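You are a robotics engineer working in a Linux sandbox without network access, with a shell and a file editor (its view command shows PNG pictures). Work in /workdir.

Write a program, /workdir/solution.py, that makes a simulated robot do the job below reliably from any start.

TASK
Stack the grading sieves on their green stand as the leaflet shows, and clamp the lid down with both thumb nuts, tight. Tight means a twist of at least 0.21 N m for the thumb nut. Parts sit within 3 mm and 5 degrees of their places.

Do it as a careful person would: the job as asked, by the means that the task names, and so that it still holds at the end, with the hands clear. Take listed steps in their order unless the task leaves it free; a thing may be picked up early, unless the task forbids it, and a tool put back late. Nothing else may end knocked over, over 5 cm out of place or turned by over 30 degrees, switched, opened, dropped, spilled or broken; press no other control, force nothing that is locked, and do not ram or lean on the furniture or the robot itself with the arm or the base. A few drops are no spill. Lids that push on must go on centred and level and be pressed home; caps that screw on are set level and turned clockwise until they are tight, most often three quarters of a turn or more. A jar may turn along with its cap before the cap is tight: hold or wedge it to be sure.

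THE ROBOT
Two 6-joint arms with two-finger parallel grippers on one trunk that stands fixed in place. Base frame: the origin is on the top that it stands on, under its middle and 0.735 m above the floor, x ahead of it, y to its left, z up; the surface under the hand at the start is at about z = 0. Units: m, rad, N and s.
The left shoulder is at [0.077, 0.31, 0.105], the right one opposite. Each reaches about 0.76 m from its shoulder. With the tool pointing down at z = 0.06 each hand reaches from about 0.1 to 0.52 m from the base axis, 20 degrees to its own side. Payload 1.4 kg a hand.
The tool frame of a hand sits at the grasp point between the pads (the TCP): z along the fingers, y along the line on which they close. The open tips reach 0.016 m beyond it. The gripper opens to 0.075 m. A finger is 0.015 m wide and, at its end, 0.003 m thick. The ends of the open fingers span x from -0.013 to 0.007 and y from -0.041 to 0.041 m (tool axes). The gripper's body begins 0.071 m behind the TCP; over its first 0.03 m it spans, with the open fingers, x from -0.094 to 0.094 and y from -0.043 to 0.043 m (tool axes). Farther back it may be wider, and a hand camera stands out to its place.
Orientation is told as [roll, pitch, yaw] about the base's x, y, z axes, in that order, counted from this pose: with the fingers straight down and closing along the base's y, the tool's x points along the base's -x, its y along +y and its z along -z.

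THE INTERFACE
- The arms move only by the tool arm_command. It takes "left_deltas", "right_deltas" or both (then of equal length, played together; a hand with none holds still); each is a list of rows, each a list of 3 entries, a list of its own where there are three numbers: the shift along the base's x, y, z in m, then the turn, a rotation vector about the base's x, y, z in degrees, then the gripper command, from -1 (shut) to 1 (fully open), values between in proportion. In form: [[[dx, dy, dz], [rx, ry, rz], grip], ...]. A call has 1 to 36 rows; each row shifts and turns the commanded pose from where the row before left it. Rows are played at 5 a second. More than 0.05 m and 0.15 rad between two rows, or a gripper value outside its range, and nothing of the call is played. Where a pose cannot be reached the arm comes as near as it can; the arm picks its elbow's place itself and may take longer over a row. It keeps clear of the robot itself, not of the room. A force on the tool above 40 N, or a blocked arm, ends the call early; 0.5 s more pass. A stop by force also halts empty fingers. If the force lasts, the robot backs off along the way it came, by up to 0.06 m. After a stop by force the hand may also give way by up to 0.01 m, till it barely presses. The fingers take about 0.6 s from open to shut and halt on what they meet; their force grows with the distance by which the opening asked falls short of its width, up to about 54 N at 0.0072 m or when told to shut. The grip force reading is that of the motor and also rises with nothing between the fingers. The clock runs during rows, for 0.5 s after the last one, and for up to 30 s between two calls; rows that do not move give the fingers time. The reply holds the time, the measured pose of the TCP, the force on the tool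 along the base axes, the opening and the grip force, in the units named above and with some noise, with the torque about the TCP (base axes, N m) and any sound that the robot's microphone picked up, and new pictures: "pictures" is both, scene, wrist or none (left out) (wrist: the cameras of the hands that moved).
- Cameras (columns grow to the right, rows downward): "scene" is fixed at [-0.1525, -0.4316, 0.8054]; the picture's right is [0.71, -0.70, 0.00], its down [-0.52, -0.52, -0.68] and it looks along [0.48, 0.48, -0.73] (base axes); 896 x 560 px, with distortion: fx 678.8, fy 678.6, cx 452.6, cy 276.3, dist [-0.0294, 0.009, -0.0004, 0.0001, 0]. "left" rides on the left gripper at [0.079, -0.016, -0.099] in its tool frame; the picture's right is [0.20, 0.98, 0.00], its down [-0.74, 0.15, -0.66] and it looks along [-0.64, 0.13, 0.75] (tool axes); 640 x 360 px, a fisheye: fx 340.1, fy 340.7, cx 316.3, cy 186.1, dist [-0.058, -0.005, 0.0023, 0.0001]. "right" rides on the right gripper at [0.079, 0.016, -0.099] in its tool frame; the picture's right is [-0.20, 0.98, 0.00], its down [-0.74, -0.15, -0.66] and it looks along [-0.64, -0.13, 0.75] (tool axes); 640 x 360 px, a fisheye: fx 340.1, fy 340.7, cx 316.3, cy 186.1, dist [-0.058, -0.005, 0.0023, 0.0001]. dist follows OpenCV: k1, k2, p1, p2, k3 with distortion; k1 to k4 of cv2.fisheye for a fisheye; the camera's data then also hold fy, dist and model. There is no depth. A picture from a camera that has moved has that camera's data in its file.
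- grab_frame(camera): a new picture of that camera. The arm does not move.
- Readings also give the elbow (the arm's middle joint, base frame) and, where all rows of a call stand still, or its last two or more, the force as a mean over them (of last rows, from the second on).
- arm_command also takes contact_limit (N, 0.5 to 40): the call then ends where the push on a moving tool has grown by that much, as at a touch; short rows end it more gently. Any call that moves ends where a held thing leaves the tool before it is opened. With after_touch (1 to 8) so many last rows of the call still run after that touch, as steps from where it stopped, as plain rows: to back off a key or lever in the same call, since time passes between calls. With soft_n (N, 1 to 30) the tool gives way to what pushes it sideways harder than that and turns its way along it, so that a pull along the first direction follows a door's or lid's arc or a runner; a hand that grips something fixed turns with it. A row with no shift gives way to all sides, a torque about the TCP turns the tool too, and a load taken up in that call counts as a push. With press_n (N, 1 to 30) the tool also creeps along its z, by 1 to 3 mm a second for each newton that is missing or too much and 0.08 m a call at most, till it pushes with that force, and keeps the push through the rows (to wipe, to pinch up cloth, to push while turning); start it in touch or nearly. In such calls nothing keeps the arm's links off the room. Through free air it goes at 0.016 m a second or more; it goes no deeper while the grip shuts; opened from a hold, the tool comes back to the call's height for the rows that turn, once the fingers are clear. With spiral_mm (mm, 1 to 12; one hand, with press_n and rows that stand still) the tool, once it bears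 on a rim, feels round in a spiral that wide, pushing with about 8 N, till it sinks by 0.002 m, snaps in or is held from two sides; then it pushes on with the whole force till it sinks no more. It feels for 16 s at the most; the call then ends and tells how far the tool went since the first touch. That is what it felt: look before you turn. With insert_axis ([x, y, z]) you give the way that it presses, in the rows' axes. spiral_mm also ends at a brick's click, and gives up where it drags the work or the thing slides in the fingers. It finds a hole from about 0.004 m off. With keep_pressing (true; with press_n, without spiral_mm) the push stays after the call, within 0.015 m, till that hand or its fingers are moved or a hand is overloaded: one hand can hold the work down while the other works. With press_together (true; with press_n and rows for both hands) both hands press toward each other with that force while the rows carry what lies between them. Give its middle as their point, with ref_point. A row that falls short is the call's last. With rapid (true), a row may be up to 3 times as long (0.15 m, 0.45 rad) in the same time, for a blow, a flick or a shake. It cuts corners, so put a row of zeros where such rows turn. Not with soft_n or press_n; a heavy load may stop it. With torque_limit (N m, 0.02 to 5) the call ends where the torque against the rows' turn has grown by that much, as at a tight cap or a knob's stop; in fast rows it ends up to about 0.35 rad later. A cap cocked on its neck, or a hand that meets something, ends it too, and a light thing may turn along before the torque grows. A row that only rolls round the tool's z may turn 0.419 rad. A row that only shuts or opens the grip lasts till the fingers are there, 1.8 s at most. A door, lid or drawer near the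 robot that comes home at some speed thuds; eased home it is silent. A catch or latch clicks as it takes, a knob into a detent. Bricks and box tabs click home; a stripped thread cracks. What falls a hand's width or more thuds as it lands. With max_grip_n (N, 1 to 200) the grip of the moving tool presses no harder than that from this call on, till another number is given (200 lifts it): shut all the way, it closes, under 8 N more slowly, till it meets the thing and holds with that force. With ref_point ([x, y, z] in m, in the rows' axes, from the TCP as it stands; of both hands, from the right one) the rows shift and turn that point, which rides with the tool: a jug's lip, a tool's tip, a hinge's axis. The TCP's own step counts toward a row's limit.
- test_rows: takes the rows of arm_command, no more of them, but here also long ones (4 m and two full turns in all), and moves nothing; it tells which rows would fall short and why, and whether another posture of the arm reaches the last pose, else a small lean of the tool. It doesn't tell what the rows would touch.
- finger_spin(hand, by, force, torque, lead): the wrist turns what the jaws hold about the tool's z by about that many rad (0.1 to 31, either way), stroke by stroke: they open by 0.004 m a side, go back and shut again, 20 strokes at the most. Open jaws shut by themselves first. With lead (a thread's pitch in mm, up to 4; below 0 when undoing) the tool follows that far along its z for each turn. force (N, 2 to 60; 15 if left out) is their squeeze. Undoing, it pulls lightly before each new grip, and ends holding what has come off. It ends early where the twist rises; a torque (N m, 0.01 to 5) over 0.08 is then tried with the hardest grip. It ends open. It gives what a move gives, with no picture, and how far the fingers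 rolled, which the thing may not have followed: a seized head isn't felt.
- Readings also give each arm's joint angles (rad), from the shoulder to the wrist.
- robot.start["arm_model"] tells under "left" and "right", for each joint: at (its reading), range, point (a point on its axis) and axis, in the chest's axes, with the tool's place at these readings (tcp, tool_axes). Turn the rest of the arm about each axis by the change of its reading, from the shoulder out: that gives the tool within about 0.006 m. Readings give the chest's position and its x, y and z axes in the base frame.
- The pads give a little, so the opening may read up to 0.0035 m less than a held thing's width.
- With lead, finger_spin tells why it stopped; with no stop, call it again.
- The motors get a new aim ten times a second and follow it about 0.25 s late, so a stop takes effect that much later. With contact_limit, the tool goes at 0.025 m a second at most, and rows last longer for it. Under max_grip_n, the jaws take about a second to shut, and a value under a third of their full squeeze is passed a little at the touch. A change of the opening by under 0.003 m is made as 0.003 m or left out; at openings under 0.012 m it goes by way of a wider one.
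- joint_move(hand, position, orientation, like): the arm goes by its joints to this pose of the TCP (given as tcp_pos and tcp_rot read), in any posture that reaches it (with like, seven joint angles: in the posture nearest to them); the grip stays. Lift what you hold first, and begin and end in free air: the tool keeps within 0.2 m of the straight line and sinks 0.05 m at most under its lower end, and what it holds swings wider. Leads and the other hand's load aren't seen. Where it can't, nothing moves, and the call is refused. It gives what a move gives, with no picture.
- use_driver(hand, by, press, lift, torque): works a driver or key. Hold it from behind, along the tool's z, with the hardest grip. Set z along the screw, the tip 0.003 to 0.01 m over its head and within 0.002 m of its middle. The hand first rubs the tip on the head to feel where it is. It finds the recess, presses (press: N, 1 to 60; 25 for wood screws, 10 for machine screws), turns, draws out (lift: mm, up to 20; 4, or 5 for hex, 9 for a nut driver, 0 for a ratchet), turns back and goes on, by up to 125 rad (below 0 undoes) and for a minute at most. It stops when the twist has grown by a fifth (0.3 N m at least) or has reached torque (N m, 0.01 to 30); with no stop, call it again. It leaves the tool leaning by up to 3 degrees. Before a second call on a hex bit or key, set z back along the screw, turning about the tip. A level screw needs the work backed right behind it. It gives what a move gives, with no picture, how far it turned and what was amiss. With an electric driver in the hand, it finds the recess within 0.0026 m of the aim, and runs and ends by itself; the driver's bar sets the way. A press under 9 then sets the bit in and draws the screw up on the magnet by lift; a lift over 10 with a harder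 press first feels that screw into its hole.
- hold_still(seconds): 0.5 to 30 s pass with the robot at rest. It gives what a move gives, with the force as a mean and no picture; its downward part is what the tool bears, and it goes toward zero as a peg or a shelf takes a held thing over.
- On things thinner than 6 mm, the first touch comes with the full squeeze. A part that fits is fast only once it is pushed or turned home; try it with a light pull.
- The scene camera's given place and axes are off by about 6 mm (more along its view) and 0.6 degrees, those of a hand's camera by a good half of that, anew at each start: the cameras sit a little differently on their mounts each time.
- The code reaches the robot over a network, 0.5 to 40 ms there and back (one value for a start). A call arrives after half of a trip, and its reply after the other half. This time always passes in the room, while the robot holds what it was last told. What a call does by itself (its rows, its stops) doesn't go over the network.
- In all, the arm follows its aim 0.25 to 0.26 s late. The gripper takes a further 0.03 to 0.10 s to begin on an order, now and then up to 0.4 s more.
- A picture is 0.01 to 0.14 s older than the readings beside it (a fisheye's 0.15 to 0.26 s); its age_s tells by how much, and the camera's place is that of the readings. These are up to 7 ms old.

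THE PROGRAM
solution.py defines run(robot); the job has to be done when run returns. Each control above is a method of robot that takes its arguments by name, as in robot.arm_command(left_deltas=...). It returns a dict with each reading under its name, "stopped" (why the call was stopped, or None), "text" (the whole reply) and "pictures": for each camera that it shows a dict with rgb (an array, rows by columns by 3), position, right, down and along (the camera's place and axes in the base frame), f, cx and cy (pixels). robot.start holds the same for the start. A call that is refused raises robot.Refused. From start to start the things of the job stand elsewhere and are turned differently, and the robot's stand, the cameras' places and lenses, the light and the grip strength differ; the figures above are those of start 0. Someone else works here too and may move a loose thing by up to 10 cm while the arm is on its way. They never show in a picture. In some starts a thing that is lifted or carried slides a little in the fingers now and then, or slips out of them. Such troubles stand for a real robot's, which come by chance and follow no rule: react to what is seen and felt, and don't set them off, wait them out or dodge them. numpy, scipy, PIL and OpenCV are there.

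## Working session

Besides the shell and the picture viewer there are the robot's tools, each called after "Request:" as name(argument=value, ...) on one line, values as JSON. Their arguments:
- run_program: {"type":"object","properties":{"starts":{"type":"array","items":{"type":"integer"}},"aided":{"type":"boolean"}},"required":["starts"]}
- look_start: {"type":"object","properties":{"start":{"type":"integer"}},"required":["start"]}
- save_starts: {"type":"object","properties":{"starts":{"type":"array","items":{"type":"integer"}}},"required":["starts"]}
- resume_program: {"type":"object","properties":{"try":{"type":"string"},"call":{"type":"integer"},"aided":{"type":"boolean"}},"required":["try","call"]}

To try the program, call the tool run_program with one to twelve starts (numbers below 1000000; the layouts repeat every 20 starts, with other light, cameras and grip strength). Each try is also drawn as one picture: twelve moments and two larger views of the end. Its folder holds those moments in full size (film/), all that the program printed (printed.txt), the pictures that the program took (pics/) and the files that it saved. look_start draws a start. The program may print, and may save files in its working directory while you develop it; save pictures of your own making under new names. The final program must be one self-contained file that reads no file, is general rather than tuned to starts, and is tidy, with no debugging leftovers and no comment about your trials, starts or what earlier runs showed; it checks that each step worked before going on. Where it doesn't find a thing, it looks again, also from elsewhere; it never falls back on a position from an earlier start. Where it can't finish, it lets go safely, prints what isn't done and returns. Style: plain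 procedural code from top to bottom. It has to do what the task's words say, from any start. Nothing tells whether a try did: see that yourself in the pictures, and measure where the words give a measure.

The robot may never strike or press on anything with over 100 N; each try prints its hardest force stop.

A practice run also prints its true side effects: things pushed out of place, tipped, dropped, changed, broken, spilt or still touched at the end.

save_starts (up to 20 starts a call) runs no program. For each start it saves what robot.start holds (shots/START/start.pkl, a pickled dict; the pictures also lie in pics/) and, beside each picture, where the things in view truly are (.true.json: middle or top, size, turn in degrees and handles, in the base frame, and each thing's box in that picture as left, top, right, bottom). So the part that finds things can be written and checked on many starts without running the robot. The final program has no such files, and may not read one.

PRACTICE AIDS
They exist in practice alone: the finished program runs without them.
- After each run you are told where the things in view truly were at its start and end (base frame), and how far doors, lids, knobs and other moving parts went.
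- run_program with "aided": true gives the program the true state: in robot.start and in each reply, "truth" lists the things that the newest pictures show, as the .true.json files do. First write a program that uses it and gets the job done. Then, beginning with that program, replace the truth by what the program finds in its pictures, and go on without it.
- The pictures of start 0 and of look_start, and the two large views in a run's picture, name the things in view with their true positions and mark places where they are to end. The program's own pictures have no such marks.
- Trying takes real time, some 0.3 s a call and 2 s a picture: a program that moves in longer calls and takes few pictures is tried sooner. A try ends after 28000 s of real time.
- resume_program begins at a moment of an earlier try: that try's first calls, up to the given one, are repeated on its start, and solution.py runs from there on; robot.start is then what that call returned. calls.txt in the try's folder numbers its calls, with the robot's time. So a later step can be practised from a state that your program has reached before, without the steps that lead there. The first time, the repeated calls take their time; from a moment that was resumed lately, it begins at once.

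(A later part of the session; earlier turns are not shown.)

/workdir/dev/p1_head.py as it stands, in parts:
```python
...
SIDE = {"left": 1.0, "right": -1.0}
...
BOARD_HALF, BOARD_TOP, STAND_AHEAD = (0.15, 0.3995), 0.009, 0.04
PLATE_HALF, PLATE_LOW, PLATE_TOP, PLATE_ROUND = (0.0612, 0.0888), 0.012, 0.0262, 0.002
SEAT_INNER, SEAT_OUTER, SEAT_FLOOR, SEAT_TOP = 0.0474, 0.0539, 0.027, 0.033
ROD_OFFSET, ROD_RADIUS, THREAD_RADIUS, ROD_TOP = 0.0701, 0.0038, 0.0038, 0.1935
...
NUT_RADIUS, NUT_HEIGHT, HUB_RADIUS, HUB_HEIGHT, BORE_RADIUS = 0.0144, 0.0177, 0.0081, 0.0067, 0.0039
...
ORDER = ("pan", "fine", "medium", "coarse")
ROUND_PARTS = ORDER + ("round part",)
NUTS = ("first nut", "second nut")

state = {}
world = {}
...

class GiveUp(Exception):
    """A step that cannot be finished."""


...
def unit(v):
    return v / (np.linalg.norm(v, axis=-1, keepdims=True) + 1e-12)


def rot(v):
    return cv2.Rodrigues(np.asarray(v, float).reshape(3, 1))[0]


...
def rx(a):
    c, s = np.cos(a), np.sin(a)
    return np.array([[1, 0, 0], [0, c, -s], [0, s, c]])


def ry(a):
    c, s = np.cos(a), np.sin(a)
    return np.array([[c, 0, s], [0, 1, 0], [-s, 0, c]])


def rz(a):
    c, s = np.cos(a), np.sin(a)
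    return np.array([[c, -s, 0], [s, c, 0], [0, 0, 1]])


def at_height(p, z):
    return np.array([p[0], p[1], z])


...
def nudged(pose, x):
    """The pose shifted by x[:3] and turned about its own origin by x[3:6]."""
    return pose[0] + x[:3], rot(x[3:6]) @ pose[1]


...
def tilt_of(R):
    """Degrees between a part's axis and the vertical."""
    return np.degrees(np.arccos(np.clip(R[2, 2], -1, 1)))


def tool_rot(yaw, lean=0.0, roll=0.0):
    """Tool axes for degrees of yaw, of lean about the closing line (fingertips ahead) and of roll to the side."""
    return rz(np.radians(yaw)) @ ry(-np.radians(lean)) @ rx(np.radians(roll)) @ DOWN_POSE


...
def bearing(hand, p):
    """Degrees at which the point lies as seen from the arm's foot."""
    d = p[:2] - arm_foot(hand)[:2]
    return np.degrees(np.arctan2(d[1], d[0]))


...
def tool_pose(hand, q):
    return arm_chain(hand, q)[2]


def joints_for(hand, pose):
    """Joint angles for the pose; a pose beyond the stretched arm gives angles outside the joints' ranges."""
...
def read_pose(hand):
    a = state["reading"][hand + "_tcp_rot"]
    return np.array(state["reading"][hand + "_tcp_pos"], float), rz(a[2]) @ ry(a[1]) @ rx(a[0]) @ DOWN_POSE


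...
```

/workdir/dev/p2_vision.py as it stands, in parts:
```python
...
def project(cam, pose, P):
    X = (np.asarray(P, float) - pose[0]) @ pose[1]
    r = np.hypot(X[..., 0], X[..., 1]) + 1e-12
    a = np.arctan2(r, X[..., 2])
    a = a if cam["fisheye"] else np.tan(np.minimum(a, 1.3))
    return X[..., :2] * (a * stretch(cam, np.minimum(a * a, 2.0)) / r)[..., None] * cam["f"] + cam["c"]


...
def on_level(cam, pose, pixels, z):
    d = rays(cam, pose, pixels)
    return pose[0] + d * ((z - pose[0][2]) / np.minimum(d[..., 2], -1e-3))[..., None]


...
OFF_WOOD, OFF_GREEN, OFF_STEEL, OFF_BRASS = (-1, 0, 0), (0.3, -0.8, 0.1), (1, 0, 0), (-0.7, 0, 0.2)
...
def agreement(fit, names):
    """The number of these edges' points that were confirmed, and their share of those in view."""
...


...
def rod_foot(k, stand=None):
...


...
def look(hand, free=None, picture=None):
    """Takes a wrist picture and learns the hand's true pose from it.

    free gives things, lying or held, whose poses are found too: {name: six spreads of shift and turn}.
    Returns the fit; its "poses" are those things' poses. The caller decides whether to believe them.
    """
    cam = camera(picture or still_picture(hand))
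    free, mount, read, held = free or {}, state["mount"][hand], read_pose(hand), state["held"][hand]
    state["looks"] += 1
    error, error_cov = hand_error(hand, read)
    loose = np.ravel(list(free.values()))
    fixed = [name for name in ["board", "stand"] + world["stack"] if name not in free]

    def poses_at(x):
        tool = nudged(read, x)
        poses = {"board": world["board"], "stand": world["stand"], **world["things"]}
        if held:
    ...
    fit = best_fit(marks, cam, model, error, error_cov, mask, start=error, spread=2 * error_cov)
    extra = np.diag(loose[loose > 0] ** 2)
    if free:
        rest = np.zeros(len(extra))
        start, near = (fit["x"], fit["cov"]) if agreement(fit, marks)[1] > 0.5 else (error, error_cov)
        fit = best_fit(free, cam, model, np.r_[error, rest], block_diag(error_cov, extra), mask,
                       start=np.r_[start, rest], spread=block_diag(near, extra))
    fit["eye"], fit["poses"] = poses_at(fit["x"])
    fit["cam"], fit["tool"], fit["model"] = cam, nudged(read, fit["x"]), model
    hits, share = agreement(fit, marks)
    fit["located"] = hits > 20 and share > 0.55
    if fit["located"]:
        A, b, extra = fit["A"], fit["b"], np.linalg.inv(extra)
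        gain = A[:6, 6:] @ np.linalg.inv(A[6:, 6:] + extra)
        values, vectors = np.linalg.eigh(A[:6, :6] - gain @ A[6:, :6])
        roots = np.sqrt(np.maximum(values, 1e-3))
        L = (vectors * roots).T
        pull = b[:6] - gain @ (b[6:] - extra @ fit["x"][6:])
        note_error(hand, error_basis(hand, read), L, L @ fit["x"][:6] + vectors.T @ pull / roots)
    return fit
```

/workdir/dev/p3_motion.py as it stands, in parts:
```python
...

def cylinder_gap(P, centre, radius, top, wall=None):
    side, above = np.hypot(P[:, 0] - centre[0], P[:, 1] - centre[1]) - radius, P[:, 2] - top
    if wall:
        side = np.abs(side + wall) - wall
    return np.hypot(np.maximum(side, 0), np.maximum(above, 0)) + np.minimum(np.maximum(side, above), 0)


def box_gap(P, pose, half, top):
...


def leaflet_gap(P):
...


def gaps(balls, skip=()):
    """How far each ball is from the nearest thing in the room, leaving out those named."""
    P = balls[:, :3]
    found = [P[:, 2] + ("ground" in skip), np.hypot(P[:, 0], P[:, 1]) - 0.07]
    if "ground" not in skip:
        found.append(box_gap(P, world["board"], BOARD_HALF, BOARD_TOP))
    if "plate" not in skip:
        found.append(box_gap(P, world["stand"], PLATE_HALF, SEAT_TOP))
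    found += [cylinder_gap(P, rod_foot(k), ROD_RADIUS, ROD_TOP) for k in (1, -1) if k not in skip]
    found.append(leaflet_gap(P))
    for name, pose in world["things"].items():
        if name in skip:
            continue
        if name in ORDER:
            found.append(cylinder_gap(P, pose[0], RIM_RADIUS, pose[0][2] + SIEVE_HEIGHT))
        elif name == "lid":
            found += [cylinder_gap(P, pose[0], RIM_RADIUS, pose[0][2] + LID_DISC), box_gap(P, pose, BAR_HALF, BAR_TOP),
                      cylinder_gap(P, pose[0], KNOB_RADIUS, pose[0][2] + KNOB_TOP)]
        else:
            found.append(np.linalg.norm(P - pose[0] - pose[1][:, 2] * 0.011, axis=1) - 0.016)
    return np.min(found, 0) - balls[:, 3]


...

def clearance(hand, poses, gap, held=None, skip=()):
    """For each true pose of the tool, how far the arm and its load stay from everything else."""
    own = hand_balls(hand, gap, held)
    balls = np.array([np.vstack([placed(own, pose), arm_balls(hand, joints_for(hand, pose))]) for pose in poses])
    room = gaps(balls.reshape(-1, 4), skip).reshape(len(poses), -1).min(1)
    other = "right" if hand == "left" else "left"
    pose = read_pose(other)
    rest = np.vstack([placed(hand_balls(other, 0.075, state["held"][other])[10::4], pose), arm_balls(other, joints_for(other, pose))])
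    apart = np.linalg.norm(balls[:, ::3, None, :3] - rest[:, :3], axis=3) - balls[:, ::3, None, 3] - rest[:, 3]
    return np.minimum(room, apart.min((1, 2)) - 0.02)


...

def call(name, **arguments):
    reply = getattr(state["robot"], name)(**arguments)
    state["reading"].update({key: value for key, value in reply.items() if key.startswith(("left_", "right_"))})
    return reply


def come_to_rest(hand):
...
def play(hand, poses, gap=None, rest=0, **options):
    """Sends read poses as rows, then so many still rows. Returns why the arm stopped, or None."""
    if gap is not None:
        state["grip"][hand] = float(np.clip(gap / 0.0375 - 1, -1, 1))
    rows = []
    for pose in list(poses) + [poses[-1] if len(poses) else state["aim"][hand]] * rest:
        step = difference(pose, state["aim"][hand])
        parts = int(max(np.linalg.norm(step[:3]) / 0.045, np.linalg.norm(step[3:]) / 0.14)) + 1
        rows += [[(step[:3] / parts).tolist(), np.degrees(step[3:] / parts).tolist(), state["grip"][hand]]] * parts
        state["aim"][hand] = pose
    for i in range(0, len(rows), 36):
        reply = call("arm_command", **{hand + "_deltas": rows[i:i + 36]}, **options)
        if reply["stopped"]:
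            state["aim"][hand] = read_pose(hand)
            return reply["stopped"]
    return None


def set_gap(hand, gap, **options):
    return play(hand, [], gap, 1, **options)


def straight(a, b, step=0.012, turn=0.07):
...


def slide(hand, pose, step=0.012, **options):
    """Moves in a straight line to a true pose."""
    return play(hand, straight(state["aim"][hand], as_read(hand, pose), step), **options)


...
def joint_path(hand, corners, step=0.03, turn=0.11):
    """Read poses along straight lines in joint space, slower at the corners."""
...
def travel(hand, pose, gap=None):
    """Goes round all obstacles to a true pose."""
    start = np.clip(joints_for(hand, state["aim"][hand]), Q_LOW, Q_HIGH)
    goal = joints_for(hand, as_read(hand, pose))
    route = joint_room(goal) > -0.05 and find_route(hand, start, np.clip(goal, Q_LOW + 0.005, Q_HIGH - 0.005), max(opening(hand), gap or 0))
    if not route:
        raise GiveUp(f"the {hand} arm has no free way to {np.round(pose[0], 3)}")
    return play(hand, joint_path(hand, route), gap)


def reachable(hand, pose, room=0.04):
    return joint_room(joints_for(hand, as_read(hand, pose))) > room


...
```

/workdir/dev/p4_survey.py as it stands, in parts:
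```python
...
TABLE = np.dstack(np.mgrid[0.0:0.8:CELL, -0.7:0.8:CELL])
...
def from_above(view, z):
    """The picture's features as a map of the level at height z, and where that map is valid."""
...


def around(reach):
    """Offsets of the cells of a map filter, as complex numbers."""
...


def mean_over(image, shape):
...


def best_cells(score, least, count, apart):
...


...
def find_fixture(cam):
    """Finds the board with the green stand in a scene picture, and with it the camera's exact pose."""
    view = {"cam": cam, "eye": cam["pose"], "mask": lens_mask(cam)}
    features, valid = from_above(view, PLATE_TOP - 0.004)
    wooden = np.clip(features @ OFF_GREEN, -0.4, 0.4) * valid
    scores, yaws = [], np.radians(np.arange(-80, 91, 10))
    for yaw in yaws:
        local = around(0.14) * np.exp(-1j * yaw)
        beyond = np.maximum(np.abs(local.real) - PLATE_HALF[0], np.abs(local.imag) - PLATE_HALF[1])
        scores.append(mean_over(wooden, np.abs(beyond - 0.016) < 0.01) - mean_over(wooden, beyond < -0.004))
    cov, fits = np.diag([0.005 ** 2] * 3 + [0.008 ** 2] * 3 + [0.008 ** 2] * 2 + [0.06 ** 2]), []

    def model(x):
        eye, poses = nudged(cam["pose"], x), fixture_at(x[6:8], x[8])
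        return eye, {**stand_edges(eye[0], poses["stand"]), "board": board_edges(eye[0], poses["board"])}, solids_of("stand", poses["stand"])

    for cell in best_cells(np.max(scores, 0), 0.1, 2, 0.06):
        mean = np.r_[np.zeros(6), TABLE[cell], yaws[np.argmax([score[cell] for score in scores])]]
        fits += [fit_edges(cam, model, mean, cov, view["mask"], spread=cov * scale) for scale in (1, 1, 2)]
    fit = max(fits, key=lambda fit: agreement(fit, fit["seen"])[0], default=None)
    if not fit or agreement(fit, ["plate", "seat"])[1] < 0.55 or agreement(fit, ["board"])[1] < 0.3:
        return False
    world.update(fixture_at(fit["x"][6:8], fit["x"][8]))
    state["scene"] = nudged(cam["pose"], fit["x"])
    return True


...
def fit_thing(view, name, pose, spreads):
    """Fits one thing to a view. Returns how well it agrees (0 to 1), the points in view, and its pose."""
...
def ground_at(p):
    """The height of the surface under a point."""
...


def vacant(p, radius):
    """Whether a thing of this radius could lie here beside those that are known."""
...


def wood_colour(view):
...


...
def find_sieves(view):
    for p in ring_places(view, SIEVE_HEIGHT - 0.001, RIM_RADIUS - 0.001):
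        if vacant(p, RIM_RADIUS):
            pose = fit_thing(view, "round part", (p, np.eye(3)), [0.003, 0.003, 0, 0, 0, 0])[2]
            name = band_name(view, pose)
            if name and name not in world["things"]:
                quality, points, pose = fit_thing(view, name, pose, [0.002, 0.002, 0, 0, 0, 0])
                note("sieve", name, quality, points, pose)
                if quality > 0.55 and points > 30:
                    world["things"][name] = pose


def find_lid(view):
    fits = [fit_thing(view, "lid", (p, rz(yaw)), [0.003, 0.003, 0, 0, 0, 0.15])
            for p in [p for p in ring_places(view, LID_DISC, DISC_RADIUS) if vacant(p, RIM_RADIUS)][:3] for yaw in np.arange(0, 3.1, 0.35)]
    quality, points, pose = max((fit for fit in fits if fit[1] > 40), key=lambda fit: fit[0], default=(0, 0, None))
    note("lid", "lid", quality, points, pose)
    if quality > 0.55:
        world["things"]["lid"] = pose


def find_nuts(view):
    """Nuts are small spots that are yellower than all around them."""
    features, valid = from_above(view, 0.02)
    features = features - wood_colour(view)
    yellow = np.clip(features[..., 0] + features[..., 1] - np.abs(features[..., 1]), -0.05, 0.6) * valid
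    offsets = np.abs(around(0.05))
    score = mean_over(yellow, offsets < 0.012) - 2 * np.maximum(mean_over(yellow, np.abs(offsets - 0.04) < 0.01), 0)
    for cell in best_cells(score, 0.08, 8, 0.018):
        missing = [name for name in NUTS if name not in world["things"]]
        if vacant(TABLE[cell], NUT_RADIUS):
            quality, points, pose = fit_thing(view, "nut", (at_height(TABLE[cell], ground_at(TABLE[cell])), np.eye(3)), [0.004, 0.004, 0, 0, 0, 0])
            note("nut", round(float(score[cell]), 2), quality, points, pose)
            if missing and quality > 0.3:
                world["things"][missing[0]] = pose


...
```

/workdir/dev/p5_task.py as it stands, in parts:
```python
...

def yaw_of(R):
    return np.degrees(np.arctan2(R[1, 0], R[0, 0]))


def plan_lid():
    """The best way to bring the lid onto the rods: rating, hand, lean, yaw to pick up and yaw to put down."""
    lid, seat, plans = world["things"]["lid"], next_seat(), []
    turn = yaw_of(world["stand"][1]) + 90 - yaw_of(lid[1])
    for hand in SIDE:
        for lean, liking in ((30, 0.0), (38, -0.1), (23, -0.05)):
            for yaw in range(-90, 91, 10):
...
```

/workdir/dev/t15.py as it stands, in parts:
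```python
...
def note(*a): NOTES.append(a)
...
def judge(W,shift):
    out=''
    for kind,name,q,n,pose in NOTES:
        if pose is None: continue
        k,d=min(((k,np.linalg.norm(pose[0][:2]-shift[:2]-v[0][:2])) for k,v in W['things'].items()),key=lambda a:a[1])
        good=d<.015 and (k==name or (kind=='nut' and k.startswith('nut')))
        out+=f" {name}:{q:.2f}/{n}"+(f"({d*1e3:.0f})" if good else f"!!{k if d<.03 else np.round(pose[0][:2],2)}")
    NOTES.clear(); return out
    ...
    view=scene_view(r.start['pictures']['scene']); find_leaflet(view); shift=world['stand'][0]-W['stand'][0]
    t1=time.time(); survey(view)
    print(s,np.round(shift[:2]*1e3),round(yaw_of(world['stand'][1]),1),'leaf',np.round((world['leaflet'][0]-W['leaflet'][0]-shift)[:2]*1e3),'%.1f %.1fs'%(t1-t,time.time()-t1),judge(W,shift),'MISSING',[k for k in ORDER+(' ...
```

View /workdir/pics/m.png

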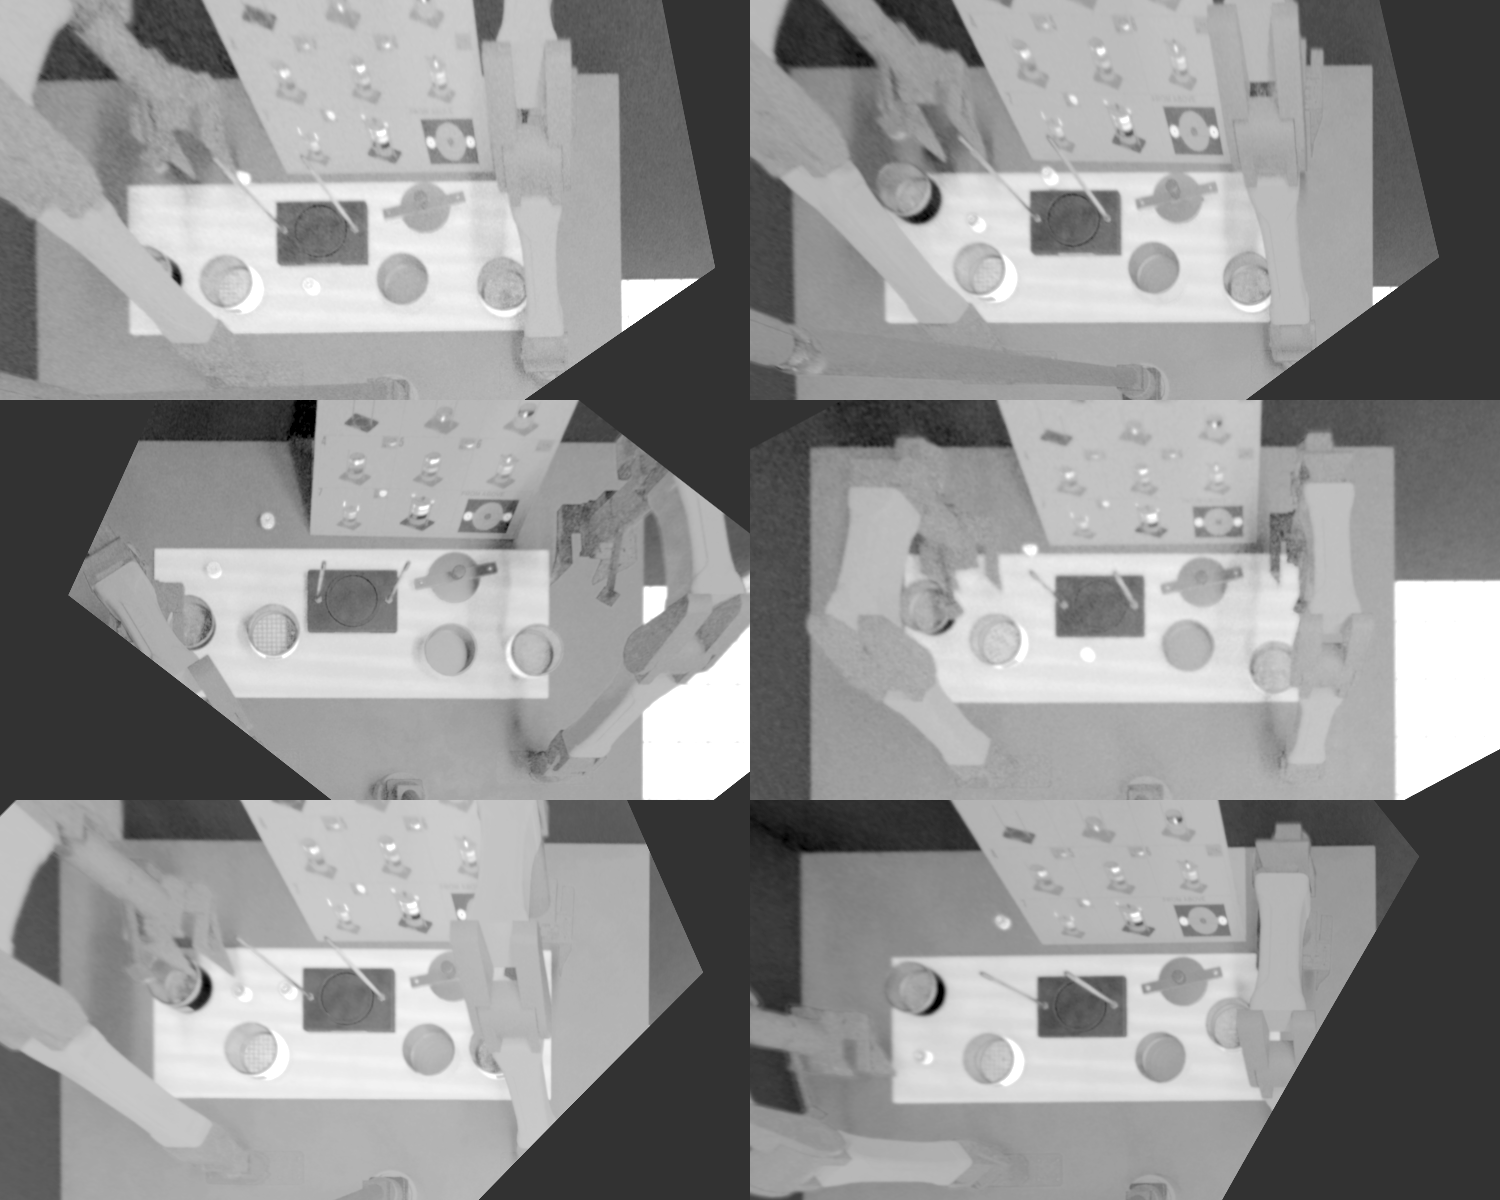

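```bash
cd /workdir/dev; python3 - <<'EOF'
s=open('p4_survey.py').read()
a=s.index("    wooden = np.clip(features @ OFF_GREEN"); b=s.index("    cov, fits = np.diag([0.005")
s=s[:a]+'''    wooden = np.where(valid, features @ OFF_GREEN, 0)
    scores, yaws = [], np.radians(np.arange(-80, 91, 10))
    for yaw in yaws:
        local = around(0.14) * np.exp(-1j * yaw)
        beyond = np.array([s * local.real - PLATE_HALF[0] for s in (1, -1)] + [s * local.imag - PLATE_HALF[1] for s in (1, -1)])
        margins = [mean_over(wooden, (np.abs(side - 0.016) < 0.01) & (side == beyond.max(0))) for side in beyond]
        scores.append(np.sort(margins, 0)[:2].mean(0) - mean_over(wooden, beyond.max(0) < -0.004))
'''+s[b:]
s=s.replace("best_cells(np.max(scores, 0), 0.1, 2, 0.06)","best_cells(np.max(scores, 0), 0.1, 3, 0.06)").replace("for scale in (1, 1, 2)]","for scale in (1, 2)]")
open('p4_survey.py','w').write(s)
EOF
python3 t15.py $(seq 0 19)
```

```text
0 [ 2. -3.] 0.3 leaf [  4. -10.] 2.2 1.0s  pan:0.70/114(1) coarse:0.67/144(2) fine:0.29/146!![0.37 0.07] fine:0.58/138(3) lid:0.32/156!![0.39 0.09] 0.54:0.74/31(4) 0.54:0.88/31(2) 0.38:0.32/39!![ 0.3 -0.3] MISSING ['medium', 'lid']
1 [-9.  9.] 0.8 leaf [ 5. -4.] 2.2 0.8s  pan:0.72/111(3) coarse:0.69/144(4) medium:0.60/151(5) fine:0.17/144!![0.32 0.14] fine:0.24/126!![0.66 0.63] lid:0.77/169(1) 0.53:0.85/29(2) 0.41:0.30/31(11) MISSING ['fine']
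2 [-14.  -4.] 0.1 leaf [  4. -14.] 2.0 0.7s  coarse:0.67/118(2) pan:0.65/93(2) fine:0.17/120!![0.3  0.02] fine:0.59/110(1) medium:0.38/130(2) lid:0.33/87!![ 0.25 -0.25] 0.56:0.52/27!!medium 0.51:0.80/24(1) 0.41:0.39/24!!nut1 MISSING ['medium', 'lid']
3 [5. 0.] -0.1 leaf [ 0. 71.] 2.3 1.0s  pan:0.68/112(1) medium:0.78/150(1) coarse:0.70/141(0) fine:0.63/135(0) lid:0.77/183(2) 0.51:0.84/32(2) 0.5:0.90/29(1) MISSING []
4 [-0.  0.] -0.4 leaf [ 0. -0.] 2.2 1.2s  pan:0.23/114!!fine lid:0.50/182!!medium 0.52:0.86/31(1) 0.45:0.86/33(2) MISSING ['pan', 'fine', 'medium', 'coarse', 'lid']
5 [13.  8.] -0.2 leaf [ 3. -7.] 2.4 0.9s  pan:0.74/114(3) coarse:0.69/142(1) fine:0.20/144!![0.34 0.14] medium:0.56/152(3) fine:0.31/136(10) lid:0.76/177(3) 0.56:0.82/31(1) 0.55:0.77/32(0) MISSING ['fine']
6 [ 6. -3.] -0.1 leaf [15.  1.] 2.3 1.2s  pan:0.73/114(0) medium:0.59/148(2) fine:0.45/150(1) coarse:0.19/146!![ 0.16 -0.65] lid:0.84/173(1) 0.54:0.93/37(1) 0.47:0.85/35(1) MISSING ['fine', 'coarse']
7 [-3.  4.] 0.1 leaf [0. 1.] 2.2 0.8s  coarse:0.74/136(1) pan:0.42/100!!fine lid:0.84/138(1) 0.49:0.83/25(0) 0.43:0.47/23(6) MISSING ['pan', 'fine', 'medium']
8 [-1.  4.] -0.0 leaf [ 3. -9.] 2.4 0.9s  pan:0.69/112(2) coarse:0.68/141(1) fine:0.18/143!![0.33 0.14] fine:0.59/134(2) lid:0.78/171(2) 0.51:0.77/28(2) 0.45:0.39/29(12) 0.32:0.37/36!![ 0.26 -0.23] MISSING ['medium']
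9 [-4. -1.] 0.3 leaf [  4. -14.] 2.4 1.0s  medium:0.71/154(1) coarse:0.70/136(1) fine:0.15/144!![0.31 0.02] fine:0.61/132(3) pan:0.35/115(2) pan:0.30/113!![ 0.36 -0.18] lid:0.41/180(1) 0.55:0.84/28(2) 0.47:0.33/31(12) MISSING ['pan', 'lid']
10 [3. 2.] -0.3 leaf [  3. -26.] 2.3 0.9s  pan:0.65/115(2) coarse:0.69/144(0) fine:0.14/147!![0.39 0.09] fine:0.57/140(2) lid:0.55/186(3) 0.49:0.91/33(0) 0.47:0.80/32(0) 0.14:0.24/38!![ 0.24 -0.18] MISSING ['medium', 'lid']
11 [16.  5.] -0.6 leaf [ 2. -8.] 2.3 0.9s  pan:0.67/114(3) coarse:0.68/142(1) fine:0.24/145!![0.33 0.13] fine:0.53/135(2) medium:0.43/151(4) lid:0.76/176(4) 0.52:0.86/31(1) 0.43:0.42/31(7) 0.39:0.33/39!![ 0.23 -0.22] MISSING ['fine', 'medium']
12 [4. 8.] 0.3 leaf [  4. -10.] 2.2 1.0s  pan:0.68/114(1) coarse:0.68/137(2) fine:0.14/142!![0.34 0.19] fine:0.56/134(3) lid:0.77/174(1) 0.54:0.81/29(2) 0.52:0.33/30(10) 0.29:0.23/39!![ 0.23 -0.18] MISSING ['medium']
13 [6. 1.] -0.0 leaf [ 2. -6.] 2.2 0.8s  pan:0.71/107(1) medium:0.71/148(0) fine:0.17/139!![0.39 0.19] coarse:0.66/137(0) lid:0.81/158(1) 0.52:0.86/29(1) 0.46:0.56/26(1) MISSING ['fine']
14 [6. 2.] 0.6 leaf [ 4. -1.] 2.1 0.8s  pan:0.71/106(1) medium:0.59/143(2) coarse:0.70/142(3) fine:0.30/136!![0.37 0.09] lid:0.80/131(1) 0.51:0.77/27(5) 0.51:0.77/25(4) MISSING ['fine']
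15 [ 1. -2.] -0.5 leaf [ 1. -7.] 2.1 0.8s  pan:0.68/111(2) coarse:0.72/138(1) fine:0.52/133(2) fine:0.20/141!![0.34 0.14] lid:0.81/166(3) 0.45:0.89/29(2) 0.43:0.90/29(2) 0.21:0.35/34!![ 0.2  -0.22] MISSING ['fine', 'medium']
16 [-1.  0.] 0.4 leaf [ 2. -8.] 2.3 1.0s  pan:0.68/113(2) coarse:0.71/139(2) fine:0.60/133(3) lid:0.79/175(0) 0.51:0.86/29(4) 0.42:0.30/27(12) MISSING ['medium', 'second nut']
17 [-8. -9.] 0.0 leaf [  4. -13.] 2.2 0.7s  coarse:0.67/129(1) medium:0.70/144(1) fine:0.11/133!![0.31 0.02] fine:0.44/123(7) pan:0.53/85!![0.32 0.34] pan:0.39/106(1) pan:0.17/114!![ 0.16 -0.35] lid:0.45/114!!fine 0.54:0.75/28(3) 0.44:0.48/27!!nut0 MISSING ['pan', 'fine', 'lid']
18 [-5. 14.] 0.7 leaf [ 2. -1.] 2.3 0.8s  pan:0.27/101!![ 0.71 -0.36] lid:0.48/108!!coarse 0.41:0.79/26(4) MISSING ['pan', 'fine', 'medium', 'coarse', 'lid', 'second nut']
19 [3. 1.] 0.2 leaf [ 3. -2.] 2.3 0.9s  pan:0.69/110(1) coarse:0.71/139(1) fine:0.18/142!![0.38 0.08] fine:0.62/137(3) lid:0.79/165(1) 0.51:0.81/28(2) 0.37:0.38/29(11) 0.24:0.46/35!![ 0.24 -0.24] MISSING ['medium']
```

```bash
cd /workdir/dev; python3 - <<'EOF'
s=open('p1_head.py').read()
s=s.replace('''class GiveUp(Exception):
    """A step that cannot be finished."""
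''','''class Mishap(Exception):
    """Something that went wrong in a step."""
''')
s=s.replace('''NUTS = ("first nut", "second nut")''','''NUTS = ("first nut", "second nut")
THREAD_START, NUT_MIDDLE = 0.187, (HUB_HEIGHT + NUT_HEIGHT) / 2''')
s=s.replace('''def tool_rot(yaw''','''def yaw_of(R):
    return np.degrees(np.arctan2(R[1, 0], R[0, 0]))


def turn_onto(a, b):
    """The shortest rotation from one direction to another."""
    return rot(unit(np.cross(a, b)) * np.arccos(np.clip(a @ b, -1, 1)))


def tool_rot(yaw''')
open('p1_head.py','w').write(s)

s=open('p2_vision.py').read()
s=s.replace('''    fit["cam"], fit["tool"], fit["model"] = cam, nudged(read, fit["x"]), model
    hits, share = agreement(fit, marks)
    fit["located"] = hits > 20 and share > 0.55
''','''    fit.update(cam=cam, mask=mask, tool=nudged(read, fit["x"]), model=model)
    fit["located"] = any(hits > 20 and share > 0.55 for hits, share in (agreement(fit, marks), agreement(fit, fit["seen"])))
''')
s=s.replace('''    free, mount, read, held = free or {}, state["mount"][hand], read_pose(hand), state["held"][hand]
''','''    free, mount, read, held = free or {}, state["mount"][hand], read_pose(hand), state["held"][hand]
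''')
open('p2_vision.py','w').write(s)

s=open('p3_motion.py').read()
s=s.replace('''    room = gaps(balls.reshape(-1, 4), skip).reshape(len(poses), -1).min(1)
''','''    room = np.minimum(gaps(balls.reshape(-1, 4)).reshape(len(poses), -1), balls[..., 2] - balls[..., 3] - 0.04).min(1)
''')
s=s.replace('''def clearance(hand, poses, gap, held=None, skip=()):
    """For each true pose of the tool, how far the arm and its load stay from everything else."""''','''def clearance(hand, poses, gap, held=None):
    """For each true pose of the tool, how far the arm and its load stay from everything, also from things not yet found."""''')
s=s.replace('''    found = [P[:, 2] + ("ground" in skip), np.hypot(P[:, 0], P[:, 1]) - 0.07]
    if "ground" not in skip:
        found.append(box_gap(P, world["board"], BOARD_HALF, BOARD_TOP))
    if "plate" not in skip:
        found.append(box_gap(P, world["stand"], PLATE_HALF, SEAT_TOP))
    found += [cylinder_gap(P, rod_foot(k), ROD_RADIUS, ROD_TOP) for k in (1, -1) if k not in skip]
    found.append(leaflet_gap(P))
''','''    found = [P[:, 2], np.hypot(P[:, 0], P[:, 1]) - 0.07, leaflet_gap(P), box_gap(P, world["board"], BOARD_HALF, BOARD_TOP),
             box_gap(P, world["stand"], PLATE_HALF, SEAT_TOP)]
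    found += [cylinder_gap(P, rod_foot(k), ROD_RADIUS, ROD_TOP) for k in (1, -1) if k not in skip]
''')
s=s.replace('''def cylinder_gap(P, centre, radius, top, wall=None):''','''def cylinder_gap(P, centre, radius, top):''').replace('''    if wall:
        side = np.abs(side + wall) - wall
''','')
s=s.replace('''def call(name, **arguments):
    reply = getattr(state["robot"], name)(**arguments)
''','''def call(name, **arguments):
    try:
        reply = getattr(state["robot"], name)(**arguments)
    except state["robot"].Refused as refusal:
        raise Mishap(f"the robot refused {name}: {refusal}") from None
''')
s=s.replace('''    """Sends read poses as rows, then so many still rows. Returns why the arm stopped, or None."""''','''    """Sends read poses as rows, then so many still rows."""''')
s=s.replace('''            return reply["stopped"]
    return None
''','''            raise Mishap(f"the {hand} arm was stopped: {reply['stopped']}")
''')
s=s.replace("    return play(hand, [], gap, 1, **options)","    play(hand, [], gap, 1, **options)")
s=s.replace("    return play(hand, straight(state","    play(hand, straight(state")
s=s.replace('''        raise GiveUp(f"the {hand} arm has no free way''','''        raise Mishap(f"the {hand} arm has no free way''')
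s=s.replace("    return play(hand, joint_path(hand, route), gap)","    play(hand, joint_path(hand, route), gap)")
a=s.index("def reachable(hand")
s=s[:a]+'''def parking_joints(hand):
    return np.array([0.9 * SIDE[hand], -0.45, 1.75, 1.3, 0, 0])


def park(hand):
    """Takes an arm out of the other's way."""
    if np.abs(joints_for(hand, state["aim"][hand]) - parking_joints(hand)).max() > 0.2:
        travel(hand, tool_pose(hand, parking_joints(hand)))


def rise(hand):
    """Lifts the hand straight up over all things and parks it, for which nothing needs to be known."""
    p, R = state["aim"][hand]
    across = rz(np.radians(bearing(hand, p)))[:, 1]
    heights = np.linspace(p[2], max(p[2], 0.26), 7)
    play(hand, [(at_height(p, z), rot(-across * 4.4 * max(z - max(p[2], 0.13), 0)) @ R) for z in heights])
    play(hand, joint_path(hand, [joints_for(hand, state["aim"][hand]), parking_joints(hand)]))


def begin(robot):
    state.update(robot=robot, reading=dict(robot.start), looks=0, errors={hand: [] for hand in SIDE}, solved={},
                 held={hand: None for hand in SIDE}, grip={hand: 1.0 for hand in SIDE}, mount={},
                 offset={hand: (np.zeros(3), np.eye(3)) for hand in SIDE}, hints={}, mishaps=0)
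    state["aim"] = {hand: read_pose(hand) for hand in SIDE}
    world.clear()
    world.update(things={}, stack=[], rods={})
'''
open('p3_motion.py','w').write(s)

s=open('p4_survey.py').read()
s=s.replace("if quality > 0.55 and points > 30:","if quality > (0.6 if name == \"pan\" else 0.5) and points > 50:")
s=s.replace('''    if quality > 0.55:
        world["things"]["lid"]''','''    if quality > 0.62:
        world["things"]["lid"]''')
a=s.index("def find_nuts(view)")
s=s[:a]+'''def resting_nut(middle, R, ground):
    """The pose of a nut with these axes that touches the ground and has the middle of its head over that point."""
    lowest = min(h * R[2, 2] - r * np.hypot(R[0, 2], R[1, 2]) for h, r in ((0, HUB_RADIUS), (HUB_HEIGHT, NUT_RADIUS), (NUT_HEIGHT, NUT_RADIUS)))
    return at_height(middle - R[:, 2] * NUT_MIDDLE, ground - lowest), R


def fit_nut(view, name, middle):
    """Tries all ways in which a nut can lie: on its hub, on its head, tipped over, and on its rim."""
    axes = [np.eye(3), rx(np.pi)] + [rz(yaw) @ ry(tilt) for tilt in (0.88, np.pi / 2) for yaw in np.arange(0, 6.2, np.pi / 5)]
    ground = ground_at(middle)
    seen_at = on_level(view["cam"], view["eye"], project(view["cam"], view["eye"], middle), ground + 0.012)
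    fits = [fit_thing(view, name, resting_nut(seen_at, R, ground), [0.003, 0.003, 0.001, 0.12, 0.12, 0]) for R in axes]
    return max(fits, key=lambda fit: fit[0] * (fit[1] > 15) + 0.04 * (fit is fits[0]))


def find_nuts(view):
    """Nuts are small spots that are yellower than all around them."""
    features, valid = from_above(view, 0.02)
    features = features - wood_colour(view)
    yellow = np.clip(features[..., 0] + features[..., 1] - np.abs(features[..., 1]), -0.05, 0.6) * valid
    offsets = np.abs(around(0.05))
    score = mean_over(yellow, offsets < 0.012) - 2 * np.maximum(mean_over(yellow, np.abs(offsets - 0.04) < 0.01), 0)
    for cell in best_cells(score, 0.15, 8, 0.018):
        missing = [name for name in NUTS if name not in world["things"]]
        middle = at_height(TABLE[cell], 0.02)
        if missing and vacant(middle, NUT_RADIUS):
            quality, points, pose = fit_nut(view, missing[0], middle)
            note("nut", (round(float(score[cell]), 2), round(tilt_of(pose[1]))), quality, points, pose)
            if quality > 0.55 and points > 15:
                world["things"][missing[0]] = pose


def survey(view):
    """Adds the things that the view shows to those that are known. Nuts wait till the yellow sieve is told from them."""
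    if any(name not in world["things"] for name in ORDER):
        find_sieves(view)
    if "lid" not in world["things"]:
        find_lid(view)
    if "medium" in world["things"] and any(name not in world["things"] for name in NUTS):
        find_nuts(view)
'''
open('p4_survey.py','w').write(s)
s=open('t15.py').read()
s=s.replace("t1=time.time(); survey(view)","t1=time.time(); survey(view)\n    if 'medium' not in world['things']: find_nuts(view)")
s=s.replace("if pose is None: continue","if pose is None or kind!='nut': continue")
open('t15.py','w').write(s)
EOF
python3 t15.py $(seq 0 19) | cut -c1-170
```

```text
0 [ 2. -3.] 0.3 leaf [  4. -10.] 2.4 1.5s  (0.54, 3):0.74/33(4) (0.54, 4):0.89/31(4) MISSING ['medium', 'lid']
1 [-9.  9.] 0.8 leaf [ 5. -4.] 2.2 1.3s  (0.53, 4):0.87/31(3) (0.41, 49):0.70/25(9) MISSING ['fine']
2 [-14.  -4.] 0.1 leaf [  4. -14.] 1.9 1.1s  (0.56, 50):0.59/23!![ 0.19 -0.29] (0.52, 2):0.81/24(3) MISSING ['medium', 'lid']
3 [5. 0.] -0.1 leaf [ 0. 71.] 2.1 1.3s  (0.51, 93):0.86/30(8) (0.5, 2):0.89/29(2) MISSING []
4 [-0.  0.] -0.4 leaf [ 0. -1.] 2.0 1.6s  (0.52, 2):0.86/32(1) (0.45, 3):0.88/32(2) MISSING ['pan', 'fine', 'medium', 'coarse', 'lid']
5 [13.  8.] -0.2 leaf [ 3. -7.] 2.4 1.5s  (0.56, 4):0.83/32(3) (0.54, 3):0.77/31(2) MISSING ['fine']
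6 [ 6. -3.] -0.1 leaf [13.  1.] 2.2 1.8s  (0.54, 1):0.93/37(1) (0.46, 2):0.86/34(1) MISSING ['fine', 'coarse']
7 [-3.  4.] 0.1 leaf [0. 1.] 2.1 1.2s  (0.49, 2):0.84/25(0) (0.43, 49):0.70/27(11) MISSING ['pan', 'fine', 'medium']
8 [-1.  4.] -0.0 leaf [ 3. -9.] 2.2 1.3s  (0.51, 92):0.82/30(9) (0.45, 3):0.74/30(2) MISSING ['medium']
9 [-4. -1.] 0.3 leaf [  4. -14.] 2.3 1.4s  (0.55, 3):0.85/29(3) (0.47, 48):0.82/25(7) MISSING ['pan', 'lid']
10 [3. 2.] -0.3 leaf [  3. -24.] 2.2 1.5s  (0.49, 3):0.90/33(2) (0.47, 5):0.80/35(3) MISSING ['medium', 'lid']
11 [16.  5.] -0.6 leaf [ 2. -9.] 2.4 1.7s  (0.52, 4):0.86/32(2) (0.43, 93):0.75/27(14) MISSING ['medium']
12 [4. 8.] 0.3 leaf [  3. -24.] 2.2 1.4s  (0.54, 3):0.78/31(4) (0.52, 53):0.72/27(11) MISSING ['medium']
13 [6. 1.] -0.0 leaf [ 2. -6.] 2.3 1.2s  (0.53, 3):0.87/29(1) (0.47, 92):0.76/26(14) MISSING ['fine']
14 [6. 2.] 0.6 leaf [ 4. -1.] 2.1 1.3s  (0.51, 44):0.88/26(3) (0.51, 89):0.81/26(11) MISSING ['fine']
15 [ 1. -2.] -0.5 leaf [ 1. -7.] 2.2 1.4s  (0.45, 2):0.90/27(2) (0.43, 1):0.89/29(2) MISSING ['medium']
16 [-1.  0.] 0.4 leaf [ 2. -8.] 2.2 1.4s  (0.51, 2):0.86/30(4) (0.42, 93):0.78/27(8) MISSING ['medium']
17 [-8. -9.] 0.0 leaf [  4. -13.] 2.2 1.3s  (0.54, 52):0.80/24!!nut1 (0.43, 49):0.61/23!!nut0 MISSING ['pan', 'fine', 'lid']
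18 [-5. 14.] 0.7 leaf [ 2. -1.] 2.2 1.0s  (0.41, 52):0.85/26(11) MISSING ['pan', 'fine', 'medium', 'coarse', 'lid', 'second nut']
19 [3. 1.] 0.2 leaf [ 3. -2.] 2.3 1.3s  (0.51, 92):0.83/28(8) (0.37, 89):0.62/26!!nut1 MISSING ['medium']
```

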